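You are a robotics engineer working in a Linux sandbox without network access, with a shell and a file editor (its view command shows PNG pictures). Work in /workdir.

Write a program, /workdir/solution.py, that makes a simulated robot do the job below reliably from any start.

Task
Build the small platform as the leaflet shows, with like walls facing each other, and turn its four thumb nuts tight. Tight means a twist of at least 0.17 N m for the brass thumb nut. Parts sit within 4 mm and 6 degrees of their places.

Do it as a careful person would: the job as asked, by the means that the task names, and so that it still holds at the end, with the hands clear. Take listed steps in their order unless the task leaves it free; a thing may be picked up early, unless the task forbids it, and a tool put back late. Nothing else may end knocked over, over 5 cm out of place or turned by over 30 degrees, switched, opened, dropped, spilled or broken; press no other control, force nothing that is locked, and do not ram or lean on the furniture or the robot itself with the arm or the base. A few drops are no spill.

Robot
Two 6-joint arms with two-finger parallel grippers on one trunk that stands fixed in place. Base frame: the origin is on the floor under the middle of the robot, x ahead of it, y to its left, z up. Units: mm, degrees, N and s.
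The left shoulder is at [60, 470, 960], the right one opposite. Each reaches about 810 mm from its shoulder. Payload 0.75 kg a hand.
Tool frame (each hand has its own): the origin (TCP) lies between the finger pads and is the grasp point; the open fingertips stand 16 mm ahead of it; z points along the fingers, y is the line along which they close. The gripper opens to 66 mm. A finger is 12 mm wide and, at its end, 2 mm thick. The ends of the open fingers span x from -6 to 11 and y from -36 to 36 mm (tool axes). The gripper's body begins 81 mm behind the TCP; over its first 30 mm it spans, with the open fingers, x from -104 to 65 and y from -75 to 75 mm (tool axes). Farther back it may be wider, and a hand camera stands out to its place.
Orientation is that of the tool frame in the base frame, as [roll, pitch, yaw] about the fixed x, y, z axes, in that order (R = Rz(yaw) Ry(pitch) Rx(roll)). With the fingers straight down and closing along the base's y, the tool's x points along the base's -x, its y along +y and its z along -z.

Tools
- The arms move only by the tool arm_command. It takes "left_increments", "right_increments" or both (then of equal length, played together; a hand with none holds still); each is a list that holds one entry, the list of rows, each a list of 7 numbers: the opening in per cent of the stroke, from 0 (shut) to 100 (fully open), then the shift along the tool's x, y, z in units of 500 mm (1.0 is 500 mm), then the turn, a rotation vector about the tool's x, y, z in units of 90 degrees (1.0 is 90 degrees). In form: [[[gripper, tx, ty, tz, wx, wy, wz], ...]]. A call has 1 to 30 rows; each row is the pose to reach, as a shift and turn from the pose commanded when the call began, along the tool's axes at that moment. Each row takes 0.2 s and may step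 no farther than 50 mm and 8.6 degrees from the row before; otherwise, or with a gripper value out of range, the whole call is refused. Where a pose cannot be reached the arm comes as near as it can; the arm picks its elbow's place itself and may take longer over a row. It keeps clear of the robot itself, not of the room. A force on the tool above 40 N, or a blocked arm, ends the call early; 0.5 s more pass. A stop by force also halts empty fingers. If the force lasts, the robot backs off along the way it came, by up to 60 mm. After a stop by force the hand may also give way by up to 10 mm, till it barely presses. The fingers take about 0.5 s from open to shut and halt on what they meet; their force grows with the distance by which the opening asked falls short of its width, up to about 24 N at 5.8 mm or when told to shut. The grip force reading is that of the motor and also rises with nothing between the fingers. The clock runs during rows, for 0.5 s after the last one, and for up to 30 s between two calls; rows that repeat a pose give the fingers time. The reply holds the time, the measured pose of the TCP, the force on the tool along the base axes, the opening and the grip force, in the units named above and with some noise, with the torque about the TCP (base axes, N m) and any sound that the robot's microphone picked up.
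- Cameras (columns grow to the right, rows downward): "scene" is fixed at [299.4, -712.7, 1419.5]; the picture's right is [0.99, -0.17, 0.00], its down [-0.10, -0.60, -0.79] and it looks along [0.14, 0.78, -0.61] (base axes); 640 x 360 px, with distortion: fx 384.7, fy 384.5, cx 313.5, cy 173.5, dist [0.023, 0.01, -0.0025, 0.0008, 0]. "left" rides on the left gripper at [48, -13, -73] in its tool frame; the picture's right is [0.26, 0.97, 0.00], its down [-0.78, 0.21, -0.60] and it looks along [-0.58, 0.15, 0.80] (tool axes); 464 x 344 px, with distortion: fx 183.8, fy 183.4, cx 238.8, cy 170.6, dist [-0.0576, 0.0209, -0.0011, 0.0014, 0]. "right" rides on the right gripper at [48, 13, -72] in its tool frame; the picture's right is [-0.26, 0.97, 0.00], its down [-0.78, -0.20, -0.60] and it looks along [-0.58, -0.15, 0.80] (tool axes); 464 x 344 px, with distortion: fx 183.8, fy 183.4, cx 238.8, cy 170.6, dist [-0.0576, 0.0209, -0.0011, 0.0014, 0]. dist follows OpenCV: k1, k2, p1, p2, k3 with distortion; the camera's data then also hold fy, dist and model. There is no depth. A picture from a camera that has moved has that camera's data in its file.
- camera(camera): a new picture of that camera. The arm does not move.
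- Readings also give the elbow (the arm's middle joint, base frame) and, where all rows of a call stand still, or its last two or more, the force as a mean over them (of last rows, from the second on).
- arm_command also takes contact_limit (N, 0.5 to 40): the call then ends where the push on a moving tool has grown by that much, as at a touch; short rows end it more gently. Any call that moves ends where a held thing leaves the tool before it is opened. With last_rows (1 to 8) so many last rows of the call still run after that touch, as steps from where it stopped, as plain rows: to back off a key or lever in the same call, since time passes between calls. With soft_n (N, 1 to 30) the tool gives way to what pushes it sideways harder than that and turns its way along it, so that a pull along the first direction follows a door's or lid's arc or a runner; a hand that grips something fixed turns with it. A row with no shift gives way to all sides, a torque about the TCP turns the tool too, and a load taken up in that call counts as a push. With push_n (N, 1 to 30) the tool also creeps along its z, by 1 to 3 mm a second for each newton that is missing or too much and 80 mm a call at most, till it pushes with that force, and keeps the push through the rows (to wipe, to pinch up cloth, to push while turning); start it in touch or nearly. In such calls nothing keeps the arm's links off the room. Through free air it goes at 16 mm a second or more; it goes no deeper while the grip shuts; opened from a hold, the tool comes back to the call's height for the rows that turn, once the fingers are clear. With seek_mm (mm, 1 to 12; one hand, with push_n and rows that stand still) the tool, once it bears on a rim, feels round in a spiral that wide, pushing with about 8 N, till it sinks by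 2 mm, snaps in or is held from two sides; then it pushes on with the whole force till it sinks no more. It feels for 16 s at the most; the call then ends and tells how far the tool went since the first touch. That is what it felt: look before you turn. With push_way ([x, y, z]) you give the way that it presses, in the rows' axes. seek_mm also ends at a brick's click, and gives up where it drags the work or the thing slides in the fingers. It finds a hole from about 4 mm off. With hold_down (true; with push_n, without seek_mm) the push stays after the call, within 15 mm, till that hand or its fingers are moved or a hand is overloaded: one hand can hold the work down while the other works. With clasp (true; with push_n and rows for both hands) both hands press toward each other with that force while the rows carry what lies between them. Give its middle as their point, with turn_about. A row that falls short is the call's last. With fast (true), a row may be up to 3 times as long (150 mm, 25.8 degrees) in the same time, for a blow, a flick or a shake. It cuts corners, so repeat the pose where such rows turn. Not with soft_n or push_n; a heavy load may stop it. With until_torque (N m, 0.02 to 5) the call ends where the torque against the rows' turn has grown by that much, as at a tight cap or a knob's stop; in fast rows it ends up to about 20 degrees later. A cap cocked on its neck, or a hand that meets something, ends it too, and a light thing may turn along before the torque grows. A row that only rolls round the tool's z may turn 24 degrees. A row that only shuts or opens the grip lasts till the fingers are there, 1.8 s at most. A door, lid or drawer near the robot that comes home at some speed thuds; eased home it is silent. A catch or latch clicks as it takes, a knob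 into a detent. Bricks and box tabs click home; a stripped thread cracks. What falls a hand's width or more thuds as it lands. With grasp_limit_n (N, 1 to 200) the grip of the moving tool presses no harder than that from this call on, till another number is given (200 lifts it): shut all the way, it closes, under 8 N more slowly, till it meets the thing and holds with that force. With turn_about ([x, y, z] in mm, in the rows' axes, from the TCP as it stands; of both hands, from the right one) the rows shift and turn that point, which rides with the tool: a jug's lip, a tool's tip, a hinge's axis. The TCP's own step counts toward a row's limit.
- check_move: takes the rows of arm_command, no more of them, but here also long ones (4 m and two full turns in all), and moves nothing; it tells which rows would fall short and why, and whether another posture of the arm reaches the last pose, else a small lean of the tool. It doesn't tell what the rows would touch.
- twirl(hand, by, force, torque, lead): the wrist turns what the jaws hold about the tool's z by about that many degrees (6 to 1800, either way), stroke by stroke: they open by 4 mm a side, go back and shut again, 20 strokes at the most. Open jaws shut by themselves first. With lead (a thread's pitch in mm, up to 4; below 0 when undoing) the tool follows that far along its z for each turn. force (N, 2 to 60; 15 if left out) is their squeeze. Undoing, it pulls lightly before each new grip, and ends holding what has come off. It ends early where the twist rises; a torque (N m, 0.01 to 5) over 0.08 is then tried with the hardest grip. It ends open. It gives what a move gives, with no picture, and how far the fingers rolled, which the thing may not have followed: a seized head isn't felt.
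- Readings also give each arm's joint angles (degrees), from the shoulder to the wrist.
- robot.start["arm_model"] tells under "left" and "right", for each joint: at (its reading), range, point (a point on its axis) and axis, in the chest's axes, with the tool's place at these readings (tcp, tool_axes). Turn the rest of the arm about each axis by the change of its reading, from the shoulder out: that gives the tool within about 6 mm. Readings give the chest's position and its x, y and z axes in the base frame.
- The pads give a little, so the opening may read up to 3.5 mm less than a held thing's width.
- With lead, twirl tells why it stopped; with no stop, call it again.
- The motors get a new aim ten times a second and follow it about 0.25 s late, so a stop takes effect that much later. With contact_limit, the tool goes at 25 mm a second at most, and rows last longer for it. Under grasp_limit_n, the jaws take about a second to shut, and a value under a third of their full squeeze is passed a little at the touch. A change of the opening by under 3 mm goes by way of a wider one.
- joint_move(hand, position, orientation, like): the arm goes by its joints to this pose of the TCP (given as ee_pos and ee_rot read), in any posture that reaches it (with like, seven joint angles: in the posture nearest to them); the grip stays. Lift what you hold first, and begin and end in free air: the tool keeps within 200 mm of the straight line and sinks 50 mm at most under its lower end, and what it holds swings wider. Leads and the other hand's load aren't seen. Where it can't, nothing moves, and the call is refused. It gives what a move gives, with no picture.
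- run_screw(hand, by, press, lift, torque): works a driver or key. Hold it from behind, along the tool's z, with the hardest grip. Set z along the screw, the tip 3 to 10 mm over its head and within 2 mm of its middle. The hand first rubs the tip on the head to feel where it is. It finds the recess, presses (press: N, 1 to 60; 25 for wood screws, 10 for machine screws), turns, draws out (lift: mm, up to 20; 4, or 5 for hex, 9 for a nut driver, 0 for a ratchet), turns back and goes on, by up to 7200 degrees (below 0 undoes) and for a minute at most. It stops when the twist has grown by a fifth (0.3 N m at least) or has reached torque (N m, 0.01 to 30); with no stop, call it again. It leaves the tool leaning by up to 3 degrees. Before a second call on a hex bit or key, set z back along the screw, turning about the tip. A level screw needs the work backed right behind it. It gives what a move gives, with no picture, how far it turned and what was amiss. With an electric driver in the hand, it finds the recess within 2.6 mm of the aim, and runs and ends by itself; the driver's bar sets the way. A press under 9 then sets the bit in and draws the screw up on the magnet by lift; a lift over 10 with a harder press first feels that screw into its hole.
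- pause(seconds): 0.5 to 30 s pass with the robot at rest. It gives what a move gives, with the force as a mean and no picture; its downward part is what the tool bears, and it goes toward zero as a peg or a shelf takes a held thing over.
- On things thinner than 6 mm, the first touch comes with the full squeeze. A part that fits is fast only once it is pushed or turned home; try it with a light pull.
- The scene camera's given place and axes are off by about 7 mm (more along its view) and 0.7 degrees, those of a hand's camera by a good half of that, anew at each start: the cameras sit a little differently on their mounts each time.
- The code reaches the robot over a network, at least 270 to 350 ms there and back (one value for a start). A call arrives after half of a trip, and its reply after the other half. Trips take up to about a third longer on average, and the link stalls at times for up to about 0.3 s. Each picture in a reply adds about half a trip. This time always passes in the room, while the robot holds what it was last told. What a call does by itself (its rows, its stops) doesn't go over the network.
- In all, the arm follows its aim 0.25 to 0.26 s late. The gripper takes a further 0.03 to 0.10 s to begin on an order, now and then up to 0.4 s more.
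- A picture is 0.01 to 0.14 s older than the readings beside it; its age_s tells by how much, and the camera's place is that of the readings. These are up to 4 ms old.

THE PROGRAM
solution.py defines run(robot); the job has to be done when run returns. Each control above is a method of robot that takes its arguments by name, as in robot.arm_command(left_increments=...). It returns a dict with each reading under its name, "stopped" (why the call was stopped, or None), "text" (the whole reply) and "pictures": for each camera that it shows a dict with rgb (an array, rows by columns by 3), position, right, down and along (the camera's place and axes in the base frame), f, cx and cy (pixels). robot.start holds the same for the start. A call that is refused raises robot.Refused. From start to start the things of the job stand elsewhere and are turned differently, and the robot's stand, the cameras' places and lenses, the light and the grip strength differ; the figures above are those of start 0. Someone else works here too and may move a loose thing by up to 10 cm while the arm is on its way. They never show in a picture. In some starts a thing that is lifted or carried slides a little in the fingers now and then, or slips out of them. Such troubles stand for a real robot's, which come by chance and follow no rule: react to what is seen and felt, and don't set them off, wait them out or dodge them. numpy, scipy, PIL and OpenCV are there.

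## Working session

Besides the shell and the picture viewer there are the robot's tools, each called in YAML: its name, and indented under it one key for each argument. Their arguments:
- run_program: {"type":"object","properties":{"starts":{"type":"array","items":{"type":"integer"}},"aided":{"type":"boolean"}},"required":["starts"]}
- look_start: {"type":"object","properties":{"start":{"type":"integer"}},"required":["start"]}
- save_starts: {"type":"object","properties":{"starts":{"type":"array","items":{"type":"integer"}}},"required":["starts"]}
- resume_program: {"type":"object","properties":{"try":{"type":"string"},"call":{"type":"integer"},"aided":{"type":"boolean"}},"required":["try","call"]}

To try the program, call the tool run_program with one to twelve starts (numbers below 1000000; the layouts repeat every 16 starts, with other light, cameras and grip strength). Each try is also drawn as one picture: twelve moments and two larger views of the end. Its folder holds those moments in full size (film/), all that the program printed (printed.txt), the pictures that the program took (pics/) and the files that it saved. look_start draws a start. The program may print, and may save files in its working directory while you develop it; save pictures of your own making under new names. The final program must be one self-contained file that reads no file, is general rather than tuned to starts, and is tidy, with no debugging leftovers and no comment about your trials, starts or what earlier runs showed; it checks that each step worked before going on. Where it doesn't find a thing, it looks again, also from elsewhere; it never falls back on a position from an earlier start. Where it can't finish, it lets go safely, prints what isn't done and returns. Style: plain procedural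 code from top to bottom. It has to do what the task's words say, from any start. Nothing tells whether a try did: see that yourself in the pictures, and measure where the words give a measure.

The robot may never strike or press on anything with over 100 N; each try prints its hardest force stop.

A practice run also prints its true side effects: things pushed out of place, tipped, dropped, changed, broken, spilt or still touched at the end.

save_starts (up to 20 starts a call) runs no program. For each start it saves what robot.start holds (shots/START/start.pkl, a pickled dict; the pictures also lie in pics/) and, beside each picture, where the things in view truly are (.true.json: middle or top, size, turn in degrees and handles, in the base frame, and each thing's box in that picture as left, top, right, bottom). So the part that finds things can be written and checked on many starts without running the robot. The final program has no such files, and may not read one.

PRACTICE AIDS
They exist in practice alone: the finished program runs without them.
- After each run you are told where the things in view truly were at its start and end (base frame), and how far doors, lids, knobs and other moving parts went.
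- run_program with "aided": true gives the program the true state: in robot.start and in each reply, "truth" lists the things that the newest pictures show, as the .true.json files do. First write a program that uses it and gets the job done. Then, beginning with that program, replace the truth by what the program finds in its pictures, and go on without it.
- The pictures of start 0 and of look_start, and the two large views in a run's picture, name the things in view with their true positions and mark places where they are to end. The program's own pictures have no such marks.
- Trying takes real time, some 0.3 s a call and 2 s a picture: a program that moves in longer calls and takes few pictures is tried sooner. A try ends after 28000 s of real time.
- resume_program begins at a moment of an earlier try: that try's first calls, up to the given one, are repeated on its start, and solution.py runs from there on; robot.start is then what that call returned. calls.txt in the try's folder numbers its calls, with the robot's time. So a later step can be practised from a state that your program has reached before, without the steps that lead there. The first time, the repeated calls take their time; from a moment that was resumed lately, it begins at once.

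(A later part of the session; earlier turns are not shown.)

```bash
cd /workdir; cat src/p3_vision.py src/p4_finding.py
```

```text
# ---------------------------------------------------------------- edge models
# A model is a table of edge points: place, direction, the normals of the two faces that meet there,
# and, for the outline of a round bar, its signed radius (the place is then on the axis).

def straight_edge(a, b, face1, face2, count, radius=0.0, trim=0.0):
    a, b = np.array(a, float), np.array(b, float)
    along = trim + (1 - 2 * trim) * (np.arange(count)[:, None] + 0.5) / count
    return np.hstack([a + along * (b - a), np.tile(np.r_[unit(b - a), face1, face2, radius], (count, 1))])


def round_bar(a, b, radius, count):
    return np.vstack([straight_edge(a, b, Z, Z, count, side * radius) for side in (1, -1)])


def round_edge(centre, radius, count, face, outer=False):
    angles = np.arange(count) * 2 * np.pi / count
    out, faces = np.c_[np.cos(angles), np.sin(angles), np.zeros(count)], np.tile(face, (count, 1))
    return np.hstack([centre + radius * out, np.cross(Z, out), out if outer else faces, faces, np.zeros((count, 1))])


def square_edge(centre, half_x, half_y, counts, face, outer=False):
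    corners = centre + CORNERS * [half_x, half_y, 0]
    return np.vstack([straight_edge(corners[k], corners[(k + 1) % 4], out if outer else face, face, counts[k % 2])
                      for k, out in enumerate([Y, -X, -Y, X])])


def block_edges(kind, counts):
    half_x, half_y, height = SIZE[kind]
    uprights = [straight_edge(c * [half_x, half_y, 0], c * [half_x, half_y, 0] + Z * height, c * X, c * Y, counts[2])
                for c in CORNERS]
    return np.vstack([square_edge(Z * height, half_x, half_y, counts, Z, True),
                      square_edge(Z * 0, half_x, half_y, counts, -Z, True)] + uprights)


def fourfold(parts):
    edges = np.vstack(parts)
    return np.vstack([np.hstack([(edges[:, :12].reshape(-1, 3) @ turn(Z, k * 90 * DEG).T).reshape(-1, 12),
                                 edges[:, 12:]]) for k in range(4)])


def post_edges():
    half, slot, floor = 12.4, 3.5, 6.5
    side = [straight_edge([half, half, 0], [half, half, 100], X, Y, 16)]
    side += [straight_edge([half, s * slot, 0], [half, s * slot, 100], X, X, 8) for s in (1, -1)]
    for z, face in ((0, -Z), (100, Z)):
        side.append(straight_edge([floor, -slot, z], [floor, slot, z], face, face, 1))
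        for s in (1, -1):
            side.append(straight_edge([half, s * slot, z], [half, s * half, z], X, face, 3, trim=0.1))
            side.append(straight_edge([half, s * slot, z], [floor, s * slot, z], face, face, 1))
    return np.vstack([fourfold(side), round_edge(Z * 100, 3.6, 8, Z), round_edge(Z * 0, 3.6, 8, -Z)])


def finger_edges(gap):
    edges = []
    for s in (1, -1):
        far_tip, near_tip, far_root, back_tip, back_root = (np.array(
            [[-1.96, 0, 15.9], [8.06, 0, 15.9], [-26.88, 6.98, -55], [8.06, 2.34, 15.9], [17.1, 20.6, -27.5]])
            + Y * gap / 2) * [1, s, 1]
        edges += [straight_edge(far_tip, far_root, -s * Y, -s * Y, 24, trim=0.03),
                  straight_edge(far_tip, near_tip, -s * Y, -s * Y, 4, trim=0.15),
                  straight_edge(back_tip, back_root, X, X, 16, trim=0.05)]
    return np.vstack(edges)


ROD = np.array([ROD_AT, ROD_AT, 0])
EDGES = {
    "base": np.vstack([block_edges("base", (24, 24, 1)),
                       fourfold([square_edge(ROD + Z * BASE_TOP, 13.4, 13.4, (3, 3), Z),
                                 round_bar(ROD + Z * 16, ROD + Z * 110, 3, 14),
                                 round_bar(ROD + Z * 112, ROD + Z * 126, 3, 6)])]),
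    "post": post_edges(),
    "panel": block_edges("panel", (24, 1, 16)),
    "plate": np.vstack([block_edges("plate", (24, 24, 1)), fourfold([round_edge(ROD + Z * 6, 4.3, 10, Z)])]
                       + [square_edge(np.array([0, y, 6]), 20, 12, (7, 5), Z) for y in (26, -26)]),
    "nut": np.vstack([round_edge(Z * 16, 12.1, 24, Z, True), round_edge(Z * 0, 12.1, 24, -Z, True),
                      round_edge(Z * 16, 3.2, 10, Z), round_edge(Z * 0, 3.2, 10, -Z),
                      round_bar(Z * 0, Z * 16, 12.1, 4)]),
}
RACK_SLOTS = [pose(np.eye(3), [0, y, 8]) for y in (-60, -20, 20, 60)]
EDGES["rack"] = np.vstack([square_edge(slot[:3, 3] + Z * 95, 60, 2.4, (16, 1), Z) for slot in RACK_SLOTS]
                          + [straight_edge(slot[:3, 3] + [x, 0, 65], slot[:3, 3] + [x, 0, 95], Z, Z, 6)
                             for slot in RACK_SLOTS for x in (60, -60)])
# A finger as two convex pieces, with y counted from its pad.
FINGER_PIECES = [
    np.array([[-2, 0, 16], [8, 0, 16], [-2, 2.4, 16], [8, 2.4, 16],
              [-23, 5.8, -43], [20.3, 5.8, -43], [-23, 27, -43], [20.3, 27, -43]]),
    np.array([[x, y, z] for x, z in ((-23, -42), (20, -40), (26, -45), (29, -52), (26, -62), (24, -85), (-24, -85),
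                                     (-28, -58)) for y in (6, 33)])]


def new_thing(kind, T, **more):
    return {"kind": kind, "T": T, "edges": EDGES.get(kind), "size": SIZE.get(kind), "seat": None, **more}


def middle_of(thing):
    return apply(thing["T"], Z * thing["size"][2] / 2)


def box_corners(thing):
    floor = CORNERS * thing["size"]
    return np.vstack([floor, floor + Z * thing["size"][2]])


# ---------------------------------------------------------------- pictures

def to_pixels(shot, points):
    """Pixels of points given in the camera's frame."""
    side = np.hypot(points[..., 0], points[..., 1])
    depth = np.maximum(points[..., 2], side / 3 + 1e-6)
    x, y = points[..., 0] / depth, points[..., 1] / depth
    k1, k2, p1, p2, k3 = shot["dist"]
    r = x * x + y * y
    gain = 1 + r * (k1 + r * (k2 + r * k3))
    bent = np.stack([x * gain + 2 * p1 * x * y + p2 * (r + 2 * x * x),
                     y * gain + p1 * (r + 2 * y * y) + 2 * p2 * x * y], -1)
    return bent * shot["focal"] + shot["centre"]


def project(shot, points):
    return to_pixels(shot, apply(inverse(shot["T"]), points))


def sample(image, pixels, *layers):
    """The image's values at the nearest pixels; beyond its border, the border's."""
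    cols = np.clip(np.rint(pixels[..., 0]), 0, image.shape[1] - 1).astype(np.intp)
    rows = np.clip(np.rint(pixels[..., 1]), 0, image.shape[0] - 1).astype(np.intp)
    return image[(rows, cols) + layers]


def place_shot(shot):
    """Sets a picture's camera pose from its arm's calibration."""
    shot["fingers"]["T"] = tool_at(shot["arm"], shot["q"])
    shot["T"] = shot["fingers"]["T"] @ shot["arm"]["mount"]


def mask_fingers(shot):
    """Notes which pixels show the room and not the hand's own fingers."""
    free = np.zeros(shot["rgb"].shape[:2], np.uint8)
    free[1:-25, 1:-1] = 1
    for side in (1, -1):
        for piece in FINGER_PIECES:
            corners = apply(inverse(shot["arm"]["mount"]), (piece + Y * shot["gap"] / 2) * [1, side, 1])
            points = np.linspace(corners[:, None], corners[None], 12).reshape(-1, 3)
            pixels = to_pixels(shot, points[points[:, 2] > 0.5 * np.hypot(points[:, 0], points[:, 1])])
            if len(pixels) > 2:
                cv2.fillConvexPoly(free, cv2.convexHull(np.rint(pixels).astype(np.int32)), 0)
    shot["free"] = cv2.erode(free, np.ones((5, 5), np.uint8)) > 0


def ramp(value, low, high):
    return np.clip((value - low) / (high - low), 0, 1)


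def colour_maps(rgb):
    """How much each pixel looks like each material, from -1 (the wooden table) to 1."""
    red, green, blue = np.log(cv2.GaussianBlur(rgb.astype(np.float32), (0, 0), 0.7) + 4).transpose(2, 0, 1)
    warmth, yellow = red - blue, green - blue
    lit = ramp(green, 3.2, 3.6)
    plate = ramp(red - green, 0.6, 0.9)
    wood = ramp(warmth, 0.25, 0.5) * (1 - plate) * lit
    usual = np.median(yellow[wood > 0.9]) if np.sum(wood > 0.9) > 500 else 0.55
    maps = {"grey": (1 - wood - plate) * lit - wood, "red": 2 * plate - 1,
            "brass": 2 * ramp(yellow - usual, 0.15, 0.35) * (1 - plate) - 1,
            "dull": 2 * np.maximum(ramp(yellow / usual, 0.85, 0.55), 1 - lit) - 1}
    return {name: np.float16(values) for name, values in maps.items()}


def edge_maps(channels):
    """For eight directions, how clear an edge running that way lies at or next to each pixel."""
    dx, dy = (cv2.Sobel(channels, -1, *order) / 8 for order in ((1, 0), (0, 1)))
    xx, xy, yy = (np.sum(a * b, 2) / (channels[..., 0] + 0.08) ** 2 for a, b in ((dx, dx), (dx, dy), (dy, dy)))
    maps = []
    for angle in np.arange(8) * np.pi / 8:
        across = xx * np.sin(angle) ** 2 - xy * np.sin(2 * angle) + yy * np.cos(angle) ** 2
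        clear = (across / (xx + yy + 1e-9)) ** 3 * across / (across + 0.12 ** 2)
        maps.append(cv2.GaussianBlur(np.uint8(255 * np.clip(clear, 0, 1)), (0, 0), 0.8))
    return np.stack(maps, -1)


def new_shot(arm, picture):
    rgb = np.asarray(picture["rgb"])
    light = (rgb.astype(np.float32) / 128) ** 2.2  # blur is even in linear light, so edges are located there
    channels = light @ np.array([[0.33, 1.5, 0], [0.34, -1.5, 1.5], [0.33, 0, -1.5]], np.float32)
    channels = cv2.GaussianBlur(channels, (0, 0), 0.6)
    shot = {"arm": arm, "q": arm["q"].copy(), "gap": arm["gap"], "rgb": rgb, "dist": np.array(picture["dist"]),
            "focal": np.array([picture["f"], picture["fy"]]), "centre": np.array([picture["cx"], picture["cy"]]),
            "channels": channels, "edge maps": edge_maps(channels), "colours": colour_maps(rgb),
            "fingers": new_thing("fingers", None, edges=finger_edges(arm["gap"]))}
    place_shot(shot)
    mask_fingers(shot)
    return shot


def take_shot(arm):
    return new_shot(arm, arm["robot"].camera(camera=arm["name"])["pictures"][arm["name"]])


# ---------------------------------------------------------------- fitting models to pictures

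def hidden(eye, points, things):
    """Which points lie behind or inside one of the things, seen from the eye."""
    result = np.zeros(len(points), bool)
    for thing in things:
        R = thing["T"][:3, :3]
        half = np.array(thing["size"]) * ([0.75, 0.75, 0.5] if thing["kind"] == "nut" else [1, 1, 0.5]) - 0.7
        start, way = (eye - middle_of(thing)) @ R, (points - eye) @ R + 1e-9
        a, b = (-half - start) / way, (half - start) / way
        enter, leave = np.minimum(a, b).max(1), np.maximum(a, b).min(1)
        result |= (enter < leave) & (enter < 1) & (leave > 0)
    return result


def seen_edges(shot, thing, others):
    """Places and directions, in the thing's frame, of its edge points that the picture should show."""
    edges, eye = thing["edges"], shot["T"][:3, 3]
    view, way, radius = apply(inverse(thing["T"]), eye) - edges[:, :3], edges[:, 3:6], edges[:, 12:]
    across = view - way * np.sum(view * way, 1, keepdims=True)
    near = np.minimum(abs(radius) / (np.linalg.norm(across, axis=1, keepdims=True) + 1e-6), 1)
    across, view = unit(across), unit(view)
    points = edges[:, :3] + radius * np.sqrt(1 - near ** 2) * np.cross(way, across) + abs(radius) * near * across
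    facing = np.maximum(np.sum(view * edges[:, 6:9], 1), np.sum(view * edges[:, 9:12], 1))
    keep = np.where(radius[:, 0] != 0, near[:, 0] < 0.7, facing > 0.06)
    placed = apply(thing["T"], points)
    if thing is not shot["fingers"]:
        keep &= sample(shot["free"], project(shot, placed))
    if keep.any():
        keep[keep] = ~hidden(eye, placed[keep], others)
    return points[keep], way[keep]


def edges_across(shot, pixels, along, width):
    """Offsets and strengths of the picture's edges on short lines across the model's edges."""
    normals = along[:, ::-1] * [1, -1]
    offsets = np.arange(-int(5 * width) - 4, int(5 * width) + 5) * 0.5
    lines = pixels[:, None] + offsets[None, :, None] * normals[:, None]
    profile = sum(cv2.remap(shot["channels"], (lines + k * along[:, None]).astype(np.float32), None,
                            cv2.INTER_CUBIC, borderMode=cv2.BORDER_REPLICATE) for k in (-1, 0, 1)) / 3
    slope = np.linalg.norm(profile[:, 2:] - profile[:, :-2], axis=2)
    before, here, after = slope[:, :-2], slope[:, 1:-1], slope[:, 2:]
    found = offsets[2:-2] + np.clip(0.25 * (after - before) / np.maximum(2 * here - before - after, 1e-6), -0.25, 0.25)
    contrast = here / (profile[:, 2:-2, 0] + 0.08)
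    strength = contrast ** 2 / (contrast ** 2 + 0.1 ** 2) * np.sqrt(np.minimum(contrast / 0.5, 1))
    return normals, found, strength * ((here >= before) & (here > after))


def fit(pairs, place, spread, widths, others):
    """Adjusts parameters until the models' edges lie on the pictures' edges.

    pairs lists (shot, thing); place(x) sets their poses from the parameters, which are expected within
    spread of zero; widths are the search widths in pixels, round by round. Returns for each pair how many
    edge points found support and how many were in view.
    """
    def relative(u):
        place(u * spread)
        return np.array([(inverse(shot["T"]) @ thing["T"])[:3].ravel() for shot, thing in pairs])

    u = np.zeros(len(spread))
    for width in widths:
        nudged = np.array([relative(u + step) for step in np.eye(len(u)) * 1e-3])
        now = relative(u)
        slopes, found, strength, owner = [], [], [], []
        for k, (shot, thing) in enumerate(pairs):
            points, ways = seen_edges(shot, thing, others)
            if not len(points):
                continue
            M = now[k].reshape(3, 4)
            seen = apply(M, points)
            pixels = to_pixels(shot, seen)
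            along = unit(to_pixels(shot, seen + 0.1 * ways @ M[:, :3].T) - pixels)
            normals, offsets, strengths = edges_across(shot, pixels, along, width)
            pull = np.sum((to_pixels(shot, seen[:, None] + 0.01 * np.eye(3)) - pixels[:, None]) * normals[:, None], 2)
            lever = (pull[:, :, None] * np.c_[points, np.ones(len(points))][:, None]).reshape(-1, 12)
            slopes.append(lever @ (nudged[:, k] - now[k]).T * 1e5)
            found.append(offsets)
            strength.append(strengths)
            owner += [k] * len(points)
        if not owner:
            return np.zeros((len(pairs), 2))
        J, found, strength, change = np.vstack(slopes), np.vstack(found), np.vstack(strength), np.zeros(len(u))
        for _ in range(6):
            weights = strength * np.exp(-0.5 * ((found - (J @ change)[:, None]) / width) ** 2)
            total = weights.sum(1)
            support = total / (total + 0.25)
            weighted = J.T * (support / (4 * width ** 2))
            change = np.linalg.solve(weighted @ J + np.eye(len(u)),
                                     weighted @ ((weights * found).sum(1) / (total + 1e-9)) - u)
        u += change
    place(u * spread)
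    return np.c_[np.bincount(owner, support * 1.25, len(pairs)), np.bincount(owner, minlength=len(pairs))]


def share(tally):
    """The share of edge points with support; low where hardly any were in view."""
    return tally[:, 0].sum() / max(tally[:, 1].sum(), 20)


def search(shots, thing, yaws, shifts, others):
    """Gives a thing the one of these turns and shifts at which its edges match the pictures best."""
    start, results = thing["T"], []
    for yaw in yaws:
        thing["T"] = twisted(start, np.r_[0, 0, 0, 0, 0, yaw], Z * thing["size"][2] / 2)
        total, count = np.zeros(len(shifts)), np.full(len(shifts), 15.0)
        for shot in shots:
            points, ways = seen_edges(shot, thing, others)
            stride = 1 + len(points) // 120
            M = inverse(shot["T"]) @ thing["T"]
            seen = apply(M, points[::stride])
            along = to_pixels(shot, seen + 0.1 * ways[::stride] @ M[:3, :3].T) - to_pixels(shot, seen)
            directions = np.rint(np.arctan2(along[:, 1], along[:, 0]) * 8 / np.pi).astype(int) % 8
            pixels = to_pixels(shot, np.float32(seen + (shifts @ shot["T"][:3, :3])[:, None]))
            free = sample(shot["free"], pixels) | (thing is shot["fingers"])
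            total += np.sum(sample(shot["edge maps"], pixels, directions) * free, 1) / 255
            count += free.sum(1)
        best = np.argmax(total / count)
        results.append((total[best] / count[best], shifted(thing["T"], shifts[best])))
    score, thing["T"] = max(results, key=lambda result: result[0])
    return score


def lattice(reach, step):
    """Points step apart that fill a box with these half sides."""
    axes = [np.arange(-int(half / step), int(half / step) + 1) * step for half in reach]
    return np.stack(np.meshgrid(*axes, indexing="ij"), -1).reshape(-1, 3)


# ---------------------------------------------------------------- finding things

CELL = 4.0
GRID = np.stack(np.meshgrid(np.arange(150, 900, CELL), np.arange(-660, 660, CELL), TABLE, indexing="ij"), -1)[:, :, 0]


def seen_from_above(shots, colour, heights):
    """A map over the table of how much what stands at these heights has this colour."""
    total, weight = np.zeros(GRID.shape[:2], np.float32), np.full(GRID.shape[:2], 0.02, np.float32)
    for shot in shots:
        for height in heights:
            seen = np.float32(apply(inverse(shot["T"]), GRID + Z * height))
            pixels = to_pixels(shot, seen)
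            nearness = sample(shot["free"], pixels) * 400 ** 2 / np.sum(seen ** 2, 2)
            total += nearness * sample(shot["colours"][colour], pixels)
            weight += nearness
    return total / weight


def likely_places(plan, half_x, half_y, yaws, count):
    """Scores and poses at which a rectangle stands out best from its surroundings in a map."""
    rim = np.clip(min(half_x, half_y) / 2, 10, 24)
    span = int((np.hypot(half_x, half_y) + rim) / CELL)
    cells = lattice((span, span, 0), 1).reshape(2 * span + 1, -1, 3) * CELL
    scores = []
    for yaw in yaws:
        outside = np.max(abs(cells @ turn(Z, yaw))[..., :2] - [half_x, half_y], 2)
        inner, outer = outside < 0, (outside > 2) & (outside < rim)
        scores.append(cv2.filter2D(plan, -1, inner / inner.sum() - outer / outer.sum()))
    best, places = np.max(scores, 0), []
    for _ in range(count):
        cell = np.unravel_index(np.argmax(best), best.shape)
        places.append((best[cell], flat(*GRID[cell][:2], yaws[np.argmax([score[cell] for score in scores])])))
        best[np.linalg.norm(GRID - GRID[cell], axis=2) < min(half_x, half_y) + 12] = -2
    return places


def refine(shots, thing, spread, widths, others):
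    """Fits a thing's pose, free by spread along and about the room's axes; returns its edges' share of support."""
    start, loose = thing["T"], np.flatnonzero(spread)

    def place(x):
        thing["T"] = twisted(start, np.eye(6)[:, loose] @ x, Z * thing["size"][2] / 2)

    return share(fit([(shot, thing) for shot in shots], place, np.array(spread)[loose], widths, others))


def best_shots(shots, thing, others, count):
    """The pictures that show the most of a thing, and the largest."""
    worth = [len(seen_edges(shot, thing, others)[0]) / np.linalg.norm(shot["T"][:3, 3] - middle_of(thing))
             for shot in shots]
    return [shots[k] for k in np.argsort(worth)[::-1][:count] if worth[k] > 0]


def pin_down(shots, thing, reach, yaw_range, others):
    """Seeks a resting thing near its present pose; returns its edges' share of support."""
    others = [other for other in others if other is not thing]
    shots = best_shots(shots, thing, others, 5)
    if not shots:
        return 0.0
    yaw_step = 2.5 / np.linalg.norm((apply(thing["T"], box_corners(thing)) - middle_of(thing))[:, :2], axis=1).max()
    search(shots, thing, lattice((yaw_range, 0, 0), yaw_step)[:, 0], lattice((reach, reach, 0), 1.5), others)
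    return refine(shots, thing, [3, 3, 0, 0, 0, yaw_step * (yaw_range > 0)], (1.5, 1.0, 0.7), others)


# ---------------------------------------------------------------- calibration

def calibrate_mount(arm, shots):
    """Finds the camera's place on the hand from where it sees the fingers."""
    shifts = []
    for shot in shots:
        tool = shot["fingers"]["T"]
        search([shot], shot["fingers"], [0], lattice((16, 16, 16), 2) @ tool[:3, :3].T, [])
        shifts.append((inverse(tool) @ shot["fingers"]["T"])[:3, 3])
    mount = shifted(arm["mount"], -np.median(shifts, 0))

    def place(twist):
        arm["mount"] = twisted(mount, twist, inverse(mount)[:3, 3])
        for each in shots:
            place_shot(each)

    tally = fit([(shot, shot["fingers"]) for shot in shots], place, np.repeat([5, DEG], 3), (4, 3, 2, 1.2, 0.8), [])
    for shot in shots:
        mask_fingers(shot)
    return share(tally)


def all_unknowns(arms, shots, things):
    """The place function and the spread for a fit of the arms' errors together with things on the table."""
    before = [(arm["offsets"], arm["shoulder"], arm["mount"]) for arm in arms]
    poses = [thing["T"] for thing in things]

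    def place(x):
        for arm, (offsets, shoulder, mount), v in zip(arms, before, x[:15 * len(arms)].reshape(-1, 15)):
            arm.update(offsets=offsets + v[:6], shoulder=shoulder + v[6:9], mount=twisted(mount, v[9:]))
        for thing, T, v in zip(things, poses, x[15 * len(arms):].reshape(-1, 3)):
            thing["T"] = twisted(T, np.r_[v[:2], 0, 0, 0, v[2]])
        for shot in shots:
            place_shot(shot)

    arm_spread = np.r_[np.array([1.5, 0.5, 0.5, 4, 4, 4]) * DEG, 6, 6, 3, 1, 1, 1, np.full(3, 0.5 * DEG)]
    return place, np.r_[np.tile(arm_spread, len(arms)), np.tile([30, 30, 10 * DEG], len(things))]


def base_sightings(shots):
    """The pictures that show a grey square of the base's size, each with the square's pose."""
    sightings = []
    for shot in shots:
        plan = seen_from_above([shot], "grey", [BASE_TOP - 3])
        (score, T), = likely_places(plan, 91, 91, np.arange(0, 90, 6) * DEG, 1)
        if score > 1.2:
            sightings.append((shot, T))
    return sightings


def middlemost(poses):
    return min(poses, key=lambda T: sum(np.linalg.norm(T[:3, 3] - other[:3, 3]) for other in poses))


def calibrate_roughly(arms, shots, base):
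    """Sets the arms' errors so that all pictures show the grey square in one place."""
    sightings = base_sightings(shots)
    corners = CORNERS * 60 + Z * (BASE_TOP - 3)
    marks = []
    for shot, T in sightings:
        yaw = yaw_of(base["T"]) + wrap(yaw_of(T) - yaw_of(base["T"]), 90 * DEG)
        marks.append((shot, project(shot, apply(flat(*T[:2, 3], yaw), corners))))
    place, spread = all_unknowns(arms, shots, [base])

    def misses(u):
        place(u * spread)
        return np.concatenate([u] + [(project(shot, apply(base["T"], corners)) - at).ravel() / 4 for shot, at in marks])

    place(spread * least_squares(misses, np.zeros(len(spread)), loss="soft_l1", max_nfev=15).x)


def calibrate_finely(arms, shots, things, others, widths):
    pairs = [(shot, thing) for shot in shots for thing in things if len(seen_edges(shot, thing, others)[0]) > 25]
    fingers = [(shot, shot["fingers"]) for shot in shots]
    return fit(pairs + fingers, *all_unknowns(arms, shots, things), widths, others)[:len(pairs)]
```

```bash
cd /workdir; cat src/p5_room.py src/p6_handling.py
```

```text
# ---------------------------------------------------------------- keeping clear

def of_kind(world, kind):
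    return [thing for thing in world["things"] if thing["kind"] == kind]


def loose(world, kind):
    return [thing for thing in of_kind(world, kind) if thing["seat"] is None]


def all_but(world, *things):
    return [other for other in world["things"] if not any(other is thing for thing in things)]


def carry_along(world):
    """Puts everything that is seated on the base where the base now has it."""
    for thing in world["things"]:
        if thing["seat"] is not None:
            thing["T"] = world["base"]["T"] @ thing["seat"]


FINGER_BALLS = np.array([[x, y, 16 - 59 * t, 3 * t] for t in np.linspace(0, 1, 11)
                         for x in np.linspace(-2 - 19 * t, 8 + 11 * t, 3 + int(3 * t))
                         for y in np.linspace(8 * t, 2.4 + 23 * t, 2 + int(2 * t))]
                        + [[x, 20, z, 15] for x in (-14, 14) for z in (-55, -72)])
BODY_BALLS = np.array([[x, y, -93, 14] for x in np.linspace(-30, 53, 6) for y in np.linspace(-63, 63, 8)]
                      + [[x, y, -101, 20] for x in (-60, -85) for y in (-12, 12)]
                      + [[0, y, -125, 35] for y in (-45, 45)] + [[48, y, -75, 14] for y in (-13, 13)]
                      + [[0, 0, z, 42] for z in (-130, -165, -200)])


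def surface_points(thing):
    half = np.array(thing["size"]) * [1, 1, 0.5]
    axes = [np.linspace(-side, side, 2 + int(side / 5)) for side in half]
    return np.stack(np.meshgrid(*axes), -1).reshape(-1, 3) + Z * half[2]


def room_around(world, balls, things):
    """How far these balls stay from the things and from the leaflet, which leans back from its foot."""
    points, radii = balls[:, :3], balls[:, 3]
    height = points[:, 2] - TABLE
    ahead = np.interp(points[:, 1], GRID[0, :, 1], world["far edge"]) - points[:, 0]
    least = np.min(np.maximum(0.9 * ahead + 0.4 * height, height - 270) - radii)
    for thing in things:
        beyond = abs((points - middle_of(thing)) @ thing["T"][:3, :3]) - np.array(thing["size"]) * [1, 1, 0.5]
        least = min(least, np.min(np.linalg.norm(np.maximum(beyond, 0), axis=1) - radii))
    return least


def hand_room(world, arm, T, gap, things):
    """How far hand and forearm stay from the things; below zero where they would meet the table."""
    finger = FINGER_BALLS + [0, gap / 2, 0, 0]
    balls = np.vstack([finger, finger * [1, -1, 1, 1], BODY_BALLS])
    balls[:, :3] = apply(T, balls[:, :3])
    q = backward(arm["shoulder"], T)
    forearm = balls[-1, :3] - np.arange(40, 300, 40)[:, None] * (turn(Z, q[0]) @ turn(Y, q[1] + q[2]))[:, 2]
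    balls = np.vstack([balls, np.c_[forearm, np.full(len(forearm), 36)]])
    return room_around(world, balls, things) if np.min(balls[:, 2] - 1.3 * balls[:, 3]) > TABLE else -1.0


def raised(arm, T, by):
    """A pose that much higher, drawn in towards the shoulder as far as the arm's reach demands."""
    wrist = T[:3, 3] + Z * by - T[:3, 2] * HAND - arm["shoulder"]
    excess = np.hypot(*wrist[:2]) - np.sqrt(WRIST_REACH ** 2 - wrist[2] ** 2)
    return shifted(T, Z * by - unit(wrist * [1, 1, 0]) * max(excess, 0))


def way_up(arm, T, height):
    """Joint path from a pose up to where the fingers, or what they hold, hang this high over the table."""
    lowest = T[2, 3] - FINGERTIP
    if arm["held"]:
        lowest = min(lowest, apply(T @ arm["grip"], box_corners(arm["held"]))[:, 2].min())
    rise = max(TABLE + height - lowest, 0)
    return [joints_for(arm, raised(arm, T, by) if by else T) for by in np.linspace(0, rise, 2 + int(rise / 25))]


def path_room(world, arm, path):
    things, rooms = all_but(world, arm["held"]), []
    for q in path:
        T = tool_at(arm, q)
        rooms.append(hand_room(world, arm, T, max(arm["opening"], arm["gap"]), things))
        if arm["held"]:
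            points = apply(T @ arm["grip"], surface_points(arm["held"]))
            rooms.append(room_around(world, np.c_[points, np.zeros(len(points))], things))
    return min(rooms)


def park(world, arm):
    rest = around_shoulder(arm, 0, 230, 1050)
    if np.linalg.norm(tool_at(arm)[:3, 3] - rest[:3, 3]) > 60:
        cross(world, arm, rest)


def cross(world, arm, goal):
    """Goes up, over everything and down to the goal."""
    for height in (160, 200, 240, 300):
        up, down = way_up(arm, tool_at(arm), height), way_up(arm, goal, height)[::-1]
        over = arc(arm, up[-1], down[0])
        if path_room(world, arm, over) > 15:
            break
    follow(arm, up[1:] + over + down[1:])


def travel(world, arm, goal):
    """Sends the other arm out of the way, and this one to the goal."""
    for other in world["arms"]:
        if other is not arm:
            park(world, other)
    cross(world, arm, goal)


# ---------------------------------------------------------------- taking stock

GOOD_FIT = 0.62
# Bearing, radius, tilt and roll of the poses from which an arm looks over its half of the table.
OVERVIEW = [(-10, 240, 0, -15), (25, 260, 0, -15), (58, 340, 0, -15), (58, 490, 18, -15), (25, 480, 18, -15),
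            (-8, 460, 18, -15)]
SECOND_OVERVIEW = [(0, 560, 25, 135), (25, 570, 25, 135), (50, 560, 25, 135), (62, 430, 5, 60), (30, 400, 0, 60),
                   (0, 380, 0, -70), (30, 540, 20, -100)]
# Tool height, tilt, roll and swing to the side of the poses from which an arm looks at one place.
CLOSE_VIEWS = [(1000, 5, -110, 0), (940, 0, -45, 0), (960, 25, 0, 40), (960, 25, 0, -40), (940, 0, 45, 0),
               (1000, 5, 110, 0)]
LYING = pose(turn(Y, 90 * DEG), [0, 0, 0])
# For each way a thing can rest: its pose over the middle of its footprint, the footprint's half sides, the
# colours it shows at heights over the table, the turns to try, and how far off in mm and degrees a hint may be.
RESTS = {
    "base": [(np.eye(4), (91, 91), {"grey": [11]}, range(0, 90, 3), 6, 3)],
    "plate": [(flat(0, 0, yaw * DEG, 16), (80, 80), {"red": [20]}, range(0, 90, 3), 6, 3) for yaw in (0, 90)],
    "rack": [(flat(0, 0, yaw * DEG, 0) @ flat(0, y, 0, 0), (60, 63), {"dull": [60, 80, 100]}, range(0, 90, 5), 12, 12)
             for yaw in (0, 90) for y in (-24, 0, 24)],
    "post": [(np.eye(4), (12, 12), {"dull": [50, 75], "grey": [90, 99]}, [0], 6, 45),
             (shifted(LYING, [-50, 0, 12.5]), (50, 12), {"dull": [12, 24]}, range(0, 180, 10), 9, 9)],
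    "nut": [(np.eye(4), (11, 11), {"brass": [12]}, [0], 6, 0),
            (shifted(LYING, [-8, 0, 12]), (11, 11), {"brass": [12]}, [0], 6, 90)],
}
COUNT = {"base": 1, "plate": 1, "rack": 1, "post": 4, "nut": 4}


def view_of(arm, point, z, tilt, roll, aside):
    """A tool pose from which the hand's camera sees a point clear of the fingers; None if there is none."""
    sight = arm["mount"][:3, :3] @ [0, -0.33, 1]
    for more in range(0, 60, 5):
        R = pointing(heading_to(arm, point) + aside * DEG, (tilt + more) * DEG, roll * DEG)
        eye, way = R @ arm["mount"][:3, 3], R @ sight
        T = pose(R, point - eye + way * (z + eye[2] - point[2]) / way[2])
        if way[2] < -0.3 and reachable(arm, shifted(T, Z * 30)):
            return T
    return None


def look_from(world, arm, poses):
    shots = []
    if not arm["held"]:
        arm["opening"] = STROKE
    for T in poses:
        if T is not None and hand_room(world, arm, T, STROKE, all_but(world, arm["held"])) > 15:
            travel(world, arm, T)
            shots.append(take_shot(arm))
    return shots


def look_over(world, arm, views):
    return look_from(world, arm, [around_shoulder(arm, bearing * DEG, radius, 1060, tilt * DEG, roll * DEG * arm["side"])
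                                  for bearing, radius, tilt, roll in views])


def look_at(world, arm, point, views):
    return look_from(world, arm, [view_of(arm, point, *view) for view in views])


def overlaps(thing, others):
    return any(hidden(middle_of(a) + 0.01, middle_of(a)[None], [b])[0]
               for other in others for a, b in ((thing, other), (other, thing)))


def find(world, shots, kind):
    """Adds those missing things of a kind that the pictures show."""
    found, plans = [], {}
    for rest, half, colours, yaws, reach, yaw_range in RESTS[kind]:
        if str(colours) not in plans:
            plans[str(colours)] = np.mean([seen_from_above(shots, *item) for item in colours.items()], 0)
        for score, T in likely_places(plans[str(colours)], *half, np.array(yaws) * DEG, 3 * COUNT[kind] - 2):
            thing = new_thing(kind, T @ rest)
            if score > 0.35 and not overlaps(thing, world["things"]):
                found.append((pin_down(shots, thing, reach, yaw_range * DEG, world["things"]), thing))
    for support, thing in sorted(found, key=lambda item: -item[0]):
        if support > GOOD_FIT and len(of_kind(world, kind)) < COUNT[kind] and not overlaps(thing, world["things"]):
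            world["things"].append(thing)
            log("found", kind, P(thing["T"]), round(support, 2))


def find_table_edges(world, shots):
    """Notes, for each y, where the free table begins and where the leaflet or the wall ends it."""
    plan = seen_from_above(shots, "dull", [0])
    for thing in world["things"]:
        plan[np.all(abs(apply(inverse(thing["T"]), GRID))[..., :2] < np.add(thing["size"][:2], 10), 2)] = -1
    run, ys = np.cumsum(plan, 0), GRID[0, :, 1]
    slope, middle = theilslopes(GRID[np.argmax(run[:70], 0), 0, 0][50:-50], ys[50:-50])[:2]
    world["near edge"] = middle + slope * ys
    run = np.cumsum(plan - 0.5, 0)
    world["far edge"] = minimum_filter1d(median_filter(GRID[np.argmin(run, 0), 0, 0], 21), 9)


def brightness(shots, panel, others):
    points = apply(panel["T"], [[x, y, 85] for x in (-40, 0, 40) for y in (-2.5, 2.5)])
    values = []
    for shot in shots:
        pixels = project(shot, points)
        shown = sample(shot["free"], pixels) & ~hidden(shot["T"][:3, 3], points, others)
        values += list(sample(shot["rgb"], pixels[shown]).mean(1))
    return np.median(values) if values else 0.0


def stock_rack(world, shots, rack):
    """Adds the panels that stand in the rack; the two lighter ones are the white ones."""
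    panels = [new_thing("panel", rack["T"] @ slot) for slot in RACK_SLOTS]
    world["things"] += panels
    panels.sort(key=lambda panel: brightness(shots, panel, world["things"]))
    log("panels", [brightness(shots, panel, world["things"]) for panel in panels])
    for panel, colour in zip(panels, ("black", "black", "white", "white")):
        panel["colour"] = colour


def survey(world):
    """Calibrates both arms on the base, and finds all parts."""
    arms, shots = world["arms"], []
    for arm in arms:
        own = look_over(world, arm, OVERVIEW)
        open_to(arm, 25)
        own.append(take_shot(arm))
        if calibrate_mount(arm, own) < GOOD_FIT:
            raise Trouble(f"the {arm['name']} camera does not show the fingers")
        shots += own
    sightings = base_sightings(shots)
    base = world["base"] = new_thing("base", middlemost([T for _, T in sightings]))
    for arm in arms[::-1]:
        shots += look_at(world, arm, base["T"][:3, 3] + Z * 25, CLOSE_VIEWS)
    for _ in range(2):
        calibrate_roughly(arms, shots, base)
    log("calibrated", share(calibrate_finely(arms, shots, [base], [base], (4, 3, 2, 1.2, 0.8))))
    world["things"] = [base] + [new_thing("rod", None, seat=pose(np.eye(3), c * ROD_AT)) for c in CORNERS]
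    carry_along(world)
    for kind in ("plate", "rack", "post", "nut"):
        find(world, shots, kind)
        if kind == "rack":
            stock_rack(world, shots, of_kind(world, "rack")[0])
    marks = [thing for thing in world["things"] if thing["kind"] in ("base", "plate", "post", "nut")]
    log("calibrated", share(calibrate_finely(arms, shots, marks, world["things"], (1.2, 0.8, 0.6))))
    carry_along(world)
    world["things"].append(new_thing("rest", shifted(of_kind(world, "plate")[0]["T"], -Z * 16)))
    find_table_edges(world, shots)


# ---------------------------------------------------------------- ways to grip

# The height at which a part is gripped, the point of the pads that takes it there, its width, and the opening
# with which the fingers go round it. They close along the part's y.
GRIPS = {"post": (86, (3, 0, 6), 25, 48), "panel": (83, (3, 0, 6), 5, 26), "plate": (3, (3, 0, 8), 28, 44),
         "nut": (11.5, (0, 0, 8), 24, 44), "rod": (123, (3, 0, 11), 6, 36)}
# How far a part sinks from where it first meets the assembly to its seat.
ENTRY = {"post": ROD_TOP - POCKET_FLOOR, "panel": POST_TOP - BASE_TOP, "plate": ROD_TOP - POST_TOP,
         "nut": ROD_TOP - PLATE_TOP}
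TURNS_ALIKE = {"post": 4, "panel": 2, "plate": 2, "nut": 12, "rod": 12}
SEATS = {"post": [pose(np.eye(3), corner * ROD_AT + Z * POCKET_FLOOR) for corner in CORNERS],
         "panel": [flat(0, 0, k * 90 * DEG, BASE_TOP) @ flat(0, ROD_AT, 0, 0) for k in (0, 2, 1, 3)],
         "plate": [flat(0, 0, k * 90 * DEG, POST_TOP) for k in (1, 0)],
         "nut": [pose(np.eye(3), corner * ROD_AT + Z * PLATE_TOP) for corner in CORNERS]}
IMPOSSIBLE = 100.0


def new_grasp(kind, tilt, offset=0, twist=0):
    """The tool's pose on a part: tilted about the closing line, off the part's middle, or askew on it."""
    height, pad = GRIPS[kind][:2]
    R = pointing(twist * DEG, tilt * DEG)
    return {"T": pose(R, Z * height - X * offset - R @ pad),
            "cost": (tilt / 25) ** 2 + (tilt < 0) + offset / 20 + abs(twist),
            "seats": not twist and abs(tilt) <= (0 if kind == "nut" else 40)}


GRASPS = {"post": [new_grasp("post", tilt) for tilt in range(-50, 71, 10)]
          + [new_grasp("post", tilt, 0, twist) for tilt in (50, 60, 70) for twist in (-14, 14)],
          "panel": [new_grasp("panel", tilt, offset) for tilt in range(0, 41, 10) for offset in (0, 35)],
          "plate": [new_grasp("plate", tilt) for tilt in range(0, 41, 10)],
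          "nut": [new_grasp("nut", tilt) for tilt in (-35, 0, 15, 30, 45, 55, 65)],
          "rod": [new_grasp("rod", tilt) for tilt in range(0, 46, 15)]}


def alike(kind, T):
    """All poses in which a part fills the same room as in T."""
    over = pose(turn(Y, np.pi), Z * SIZE[kind][2])
    return [T @ flip @ flat(0, 0, 2 * np.pi * k / TURNS_ALIKE[kind], 0)
            for flip in (np.eye(4), over) for k in range(TURNS_ALIKE[kind])]


def ways(world, arm, part, T, numbers, lift):
    """For each of these grasps by which the arm can lift the part from T: a cost, and the pose alike to use."""
    kind, others, best = part["kind"], all_but(world, part, *of_kind(world, "rest")), {}
    poses = alike(kind, T)
    for number in numbers:
        grasp, options = GRASPS[kind][number], []
        for same in poses:
            tool = same @ grasp["T"]
            if tool[2, 2] > -0.3 or abs(tool[2, 1]) > 0.4:
                continue
            stretch = max(np.linalg.norm(apply(tool, -Z * HAND) + Z * up - arm["shoulder"]) for up in (0, lift))
            if stretch < WRIST_REACH and reachable(arm, tool) and reachable(arm, raised(arm, tool, 170)):
                q = joints_for(arm, tool) / DEG
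                options.append((grasp["cost"] + (q[5] / 140) ** 4 + (q[3] / 60) ** 2 + 2 * ramp(stretch, 560, 600), same))
        for cost, same in sorted(options, key=lambda option: option[0]):
            if cost < best.get(number, [np.inf])[0]:
                room = min(hand_room(world, arm, raised(arm, same @ grasp["T"], up), GRIPS[kind][3], others)
                           for up in (2, 30, 60, 100))
                cost += 3 * ramp(room, 12, 2)
                if room > 1 and cost < best.get(number, [np.inf])[0]:
                    best[number] = cost, same
    return best


def ways_to_pick(world, arm, part):
    return ways(world, arm, part, part["T"], range(len(GRASPS[part["kind"]])), 35)


def ways_to_seat(world, arm, part, seat):
    numbers = [number for number, grasp in enumerate(GRASPS[part["kind"]]) if grasp["seats"]]
    return ways(world, arm, part, world["base"]["T"] @ seat, numbers, ENTRY[part["kind"]] + 8)


# ---------------------------------------------------------------- picking and putting down

def miss(arm, T):
    """How far the tool, or the foot of what it holds, is from where T would have it."""
    point = arm["grip"][:3, 3] if arm["held"] else Z * 8
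    return apply(tool_at(arm), point) - apply(T, point)


def nudge_to(arm, T, within):
    """Repeats short moves till the hand is close to T."""
    for _ in range(5):
        if np.linalg.norm(miss(arm, T) * [1, 1, 0.7]) < within:
            break
        move(arm, T, 3)
        log("  nudge", miss(arm, T))


def check_grip(world, arm, shot):
    """Measures how the part sits in the fingers."""
    part, grip, tool = arm["held"], arm["grip"], tool_at(arm)

    def place(twist):
        arm["grip"] = twisted(grip, twist, Z * GRIPS[part["kind"]][0])
        part["T"] = tool @ arm["grip"]

    spread = np.array([3, 0.7, 3, DEG, 4 * DEG, 1.5 * DEG])
    support = share(fit([(shot, part)], place, spread, (5, 3, 2, 1.2, 0.8), all_but(world, part)))
    log("  grip", round(support, 2), P(arm["grip"] @ inverse(grip)), "gap", arm["gap"])
    snap(shot, [part], world["things"])
    if arm["gap"] < GRIPS[part["kind"]][2] - 4 or support < 0.5:
        raise Trouble(f"the {part['kind']} is not in the fingers as it should be")


def pick(world, arm, part, T, number):
    """Grips a part, which stands as in T, and lifts it a little."""
    kind, grasp = part["kind"], GRASPS[part["kind"]][number]["T"]
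    part["T"], arm["opening"] = T, GRIPS[kind][3]
    travel(world, arm, raised(arm, T @ grasp, 55))
    shot = take_shot(arm)
    support = pin_down([shot], part, 9, 0 if kind == "nut" else 9 * DEG, world["things"])
    log("pick", kind, arm["name"], round(lean_of(grasp) / DEG), P(T), round(support, 2), P(inverse(T) @ part["T"]))
    snap(shot, [part], world["things"])
    if support < GOOD_FIT:
        raise Trouble(f"the {kind} is not where it was")
    goal = part["T"] @ grasp
    above = raised(arm, goal, 35)
    follow(arm, line(arm, tool_at(arm), above, 15) + line(arm, above, shifted(goal, Z * 3), 6))
    nudge_to(arm, goal, 1.5)
    open_to(arm, 0)
    arm["held"], arm["grip"] = part, inverse(tool_at(arm)) @ part["T"]
    log("  shut", arm["gap"], miss(arm, goal))
    move(arm, above, 6)
    check_grip(world, arm, take_shot(arm))


def let_go(arm, kind):
    arm["held"] = None
    open_to(arm, GRIPS[kind][3] - 4)
    move(arm, raised(arm, tool_at(arm), 60), 10)


def put_down(world, arm, T):
    part = arm["held"]
    travel(world, arm, raised(arm, T @ inverse(arm["grip"]), 20))
    check_grip(world, arm, take_shot(arm))
    goal = T @ inverse(arm["grip"])
    move(arm, shifted(goal, -Z * 2), 4)
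    log("put", P(T), miss(arm, goal))
    let_go(arm, part["kind"])
    part["T"] = flat(*part["T"][:2, 3], yaw_of(part["T"]))
    support = pin_down([take_shot(arm)], part, 9, 0 if part["kind"] == "nut" else 20 * DEG, world["things"])
    log("  stands", round(support, 2), P(inverse(T) @ part["T"]))
    if support < GOOD_FIT:
        raise Trouble(f"the {part['kind']} does not stand where it was put")


# ---------------------------------------------------------------- seating

def solid(world):
    return all_but(world, *of_kind(world, "rod"))


def seat_part(world, arm, seat):
    part, base = arm["held"], world["base"]
    entry = ENTRY[part["kind"]]

    def over(height):
        return shifted(base["T"] @ seat @ inverse(arm["grip"]), Z * height)

    def height_now():
        return miss(arm, over(0))[2]

    travel(world, arm, raised(arm, over(0), entry + 25))
    for _ in range(4):
        shot = take_shot(arm)
        check_grip(world, arm, shot)
        before = base["T"]
        support = refine([shot], base, [2, 2, 0, 0, 0, DEG], (3, 2, 1.2, 0.8), solid(world))
        carry_along(world)
        log("  base", round(support, 2), P(inverse(before) @ base["T"]))
        snap(shot, [base] + of_kind(world, "post"), solid(world))
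        move(arm, over(entry + 6), 6)
        nudge_to(arm, over(entry + 5), 1.5)
        move(arm, over(entry - 5), 2)
        log("  touch", height_now() - entry, miss(arm, over(0))[:2], arm["force"])
        for _ in range(2):
            if height_now() < entry - 3:
                break
            wiggle(arm, over(entry - 6), 2.0)
            log("  wiggle", height_now() - entry, miss(arm, over(0))[:2], arm["force"])
        check_grip(world, arm, take_shot(arm))
        if height_now() < entry - 2.5 or part["kind"] == "nut":
            break
        move(arm, over(entry + 12), 4)
    if part["kind"] == "nut":
        return
    for height in list(np.arange(entry - 20, 10, -30)) + [4, -4]:
        move(arm, over(height), 5)
        log("  down", height, height_now(), miss(arm, over(0))[:2], arm["force"])
        if height_now() > max(height + 6, 1.5):
            wiggle(arm, over(height_now() - 6), 2.0)
            log("  wiggle", height_now(), miss(arm, over(0))[:2], arm["force"])
    check_grip(world, arm, take_shot(arm))
    log("  end", height_now())
    part["seat"] = seat
    let_go(arm, part["kind"])
    carry_along(world)
    shot = take_shot(arm)
    log("  seated", pin_down([shot], base, 6, 3 * DEG, solid(world)), P(inverse(before) @ base["T"]))
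    carry_along(world)
    snap(shot, [part, base], solid(world))


def wiggle(arm, T, radius):
    """Aims round T in a spiral that swells and fades."""
    phases = np.linspace(0, 1, 26)[1:]
    sizes = radius * np.sqrt(np.sin(np.pi * phases) + 1e-9)
    follow(arm, [joints_for(arm, shifted(T, turn(Z, 6.3 * np.pi * phase) @ X * size))
                 for phase, size in zip(phases, sizes)])
```

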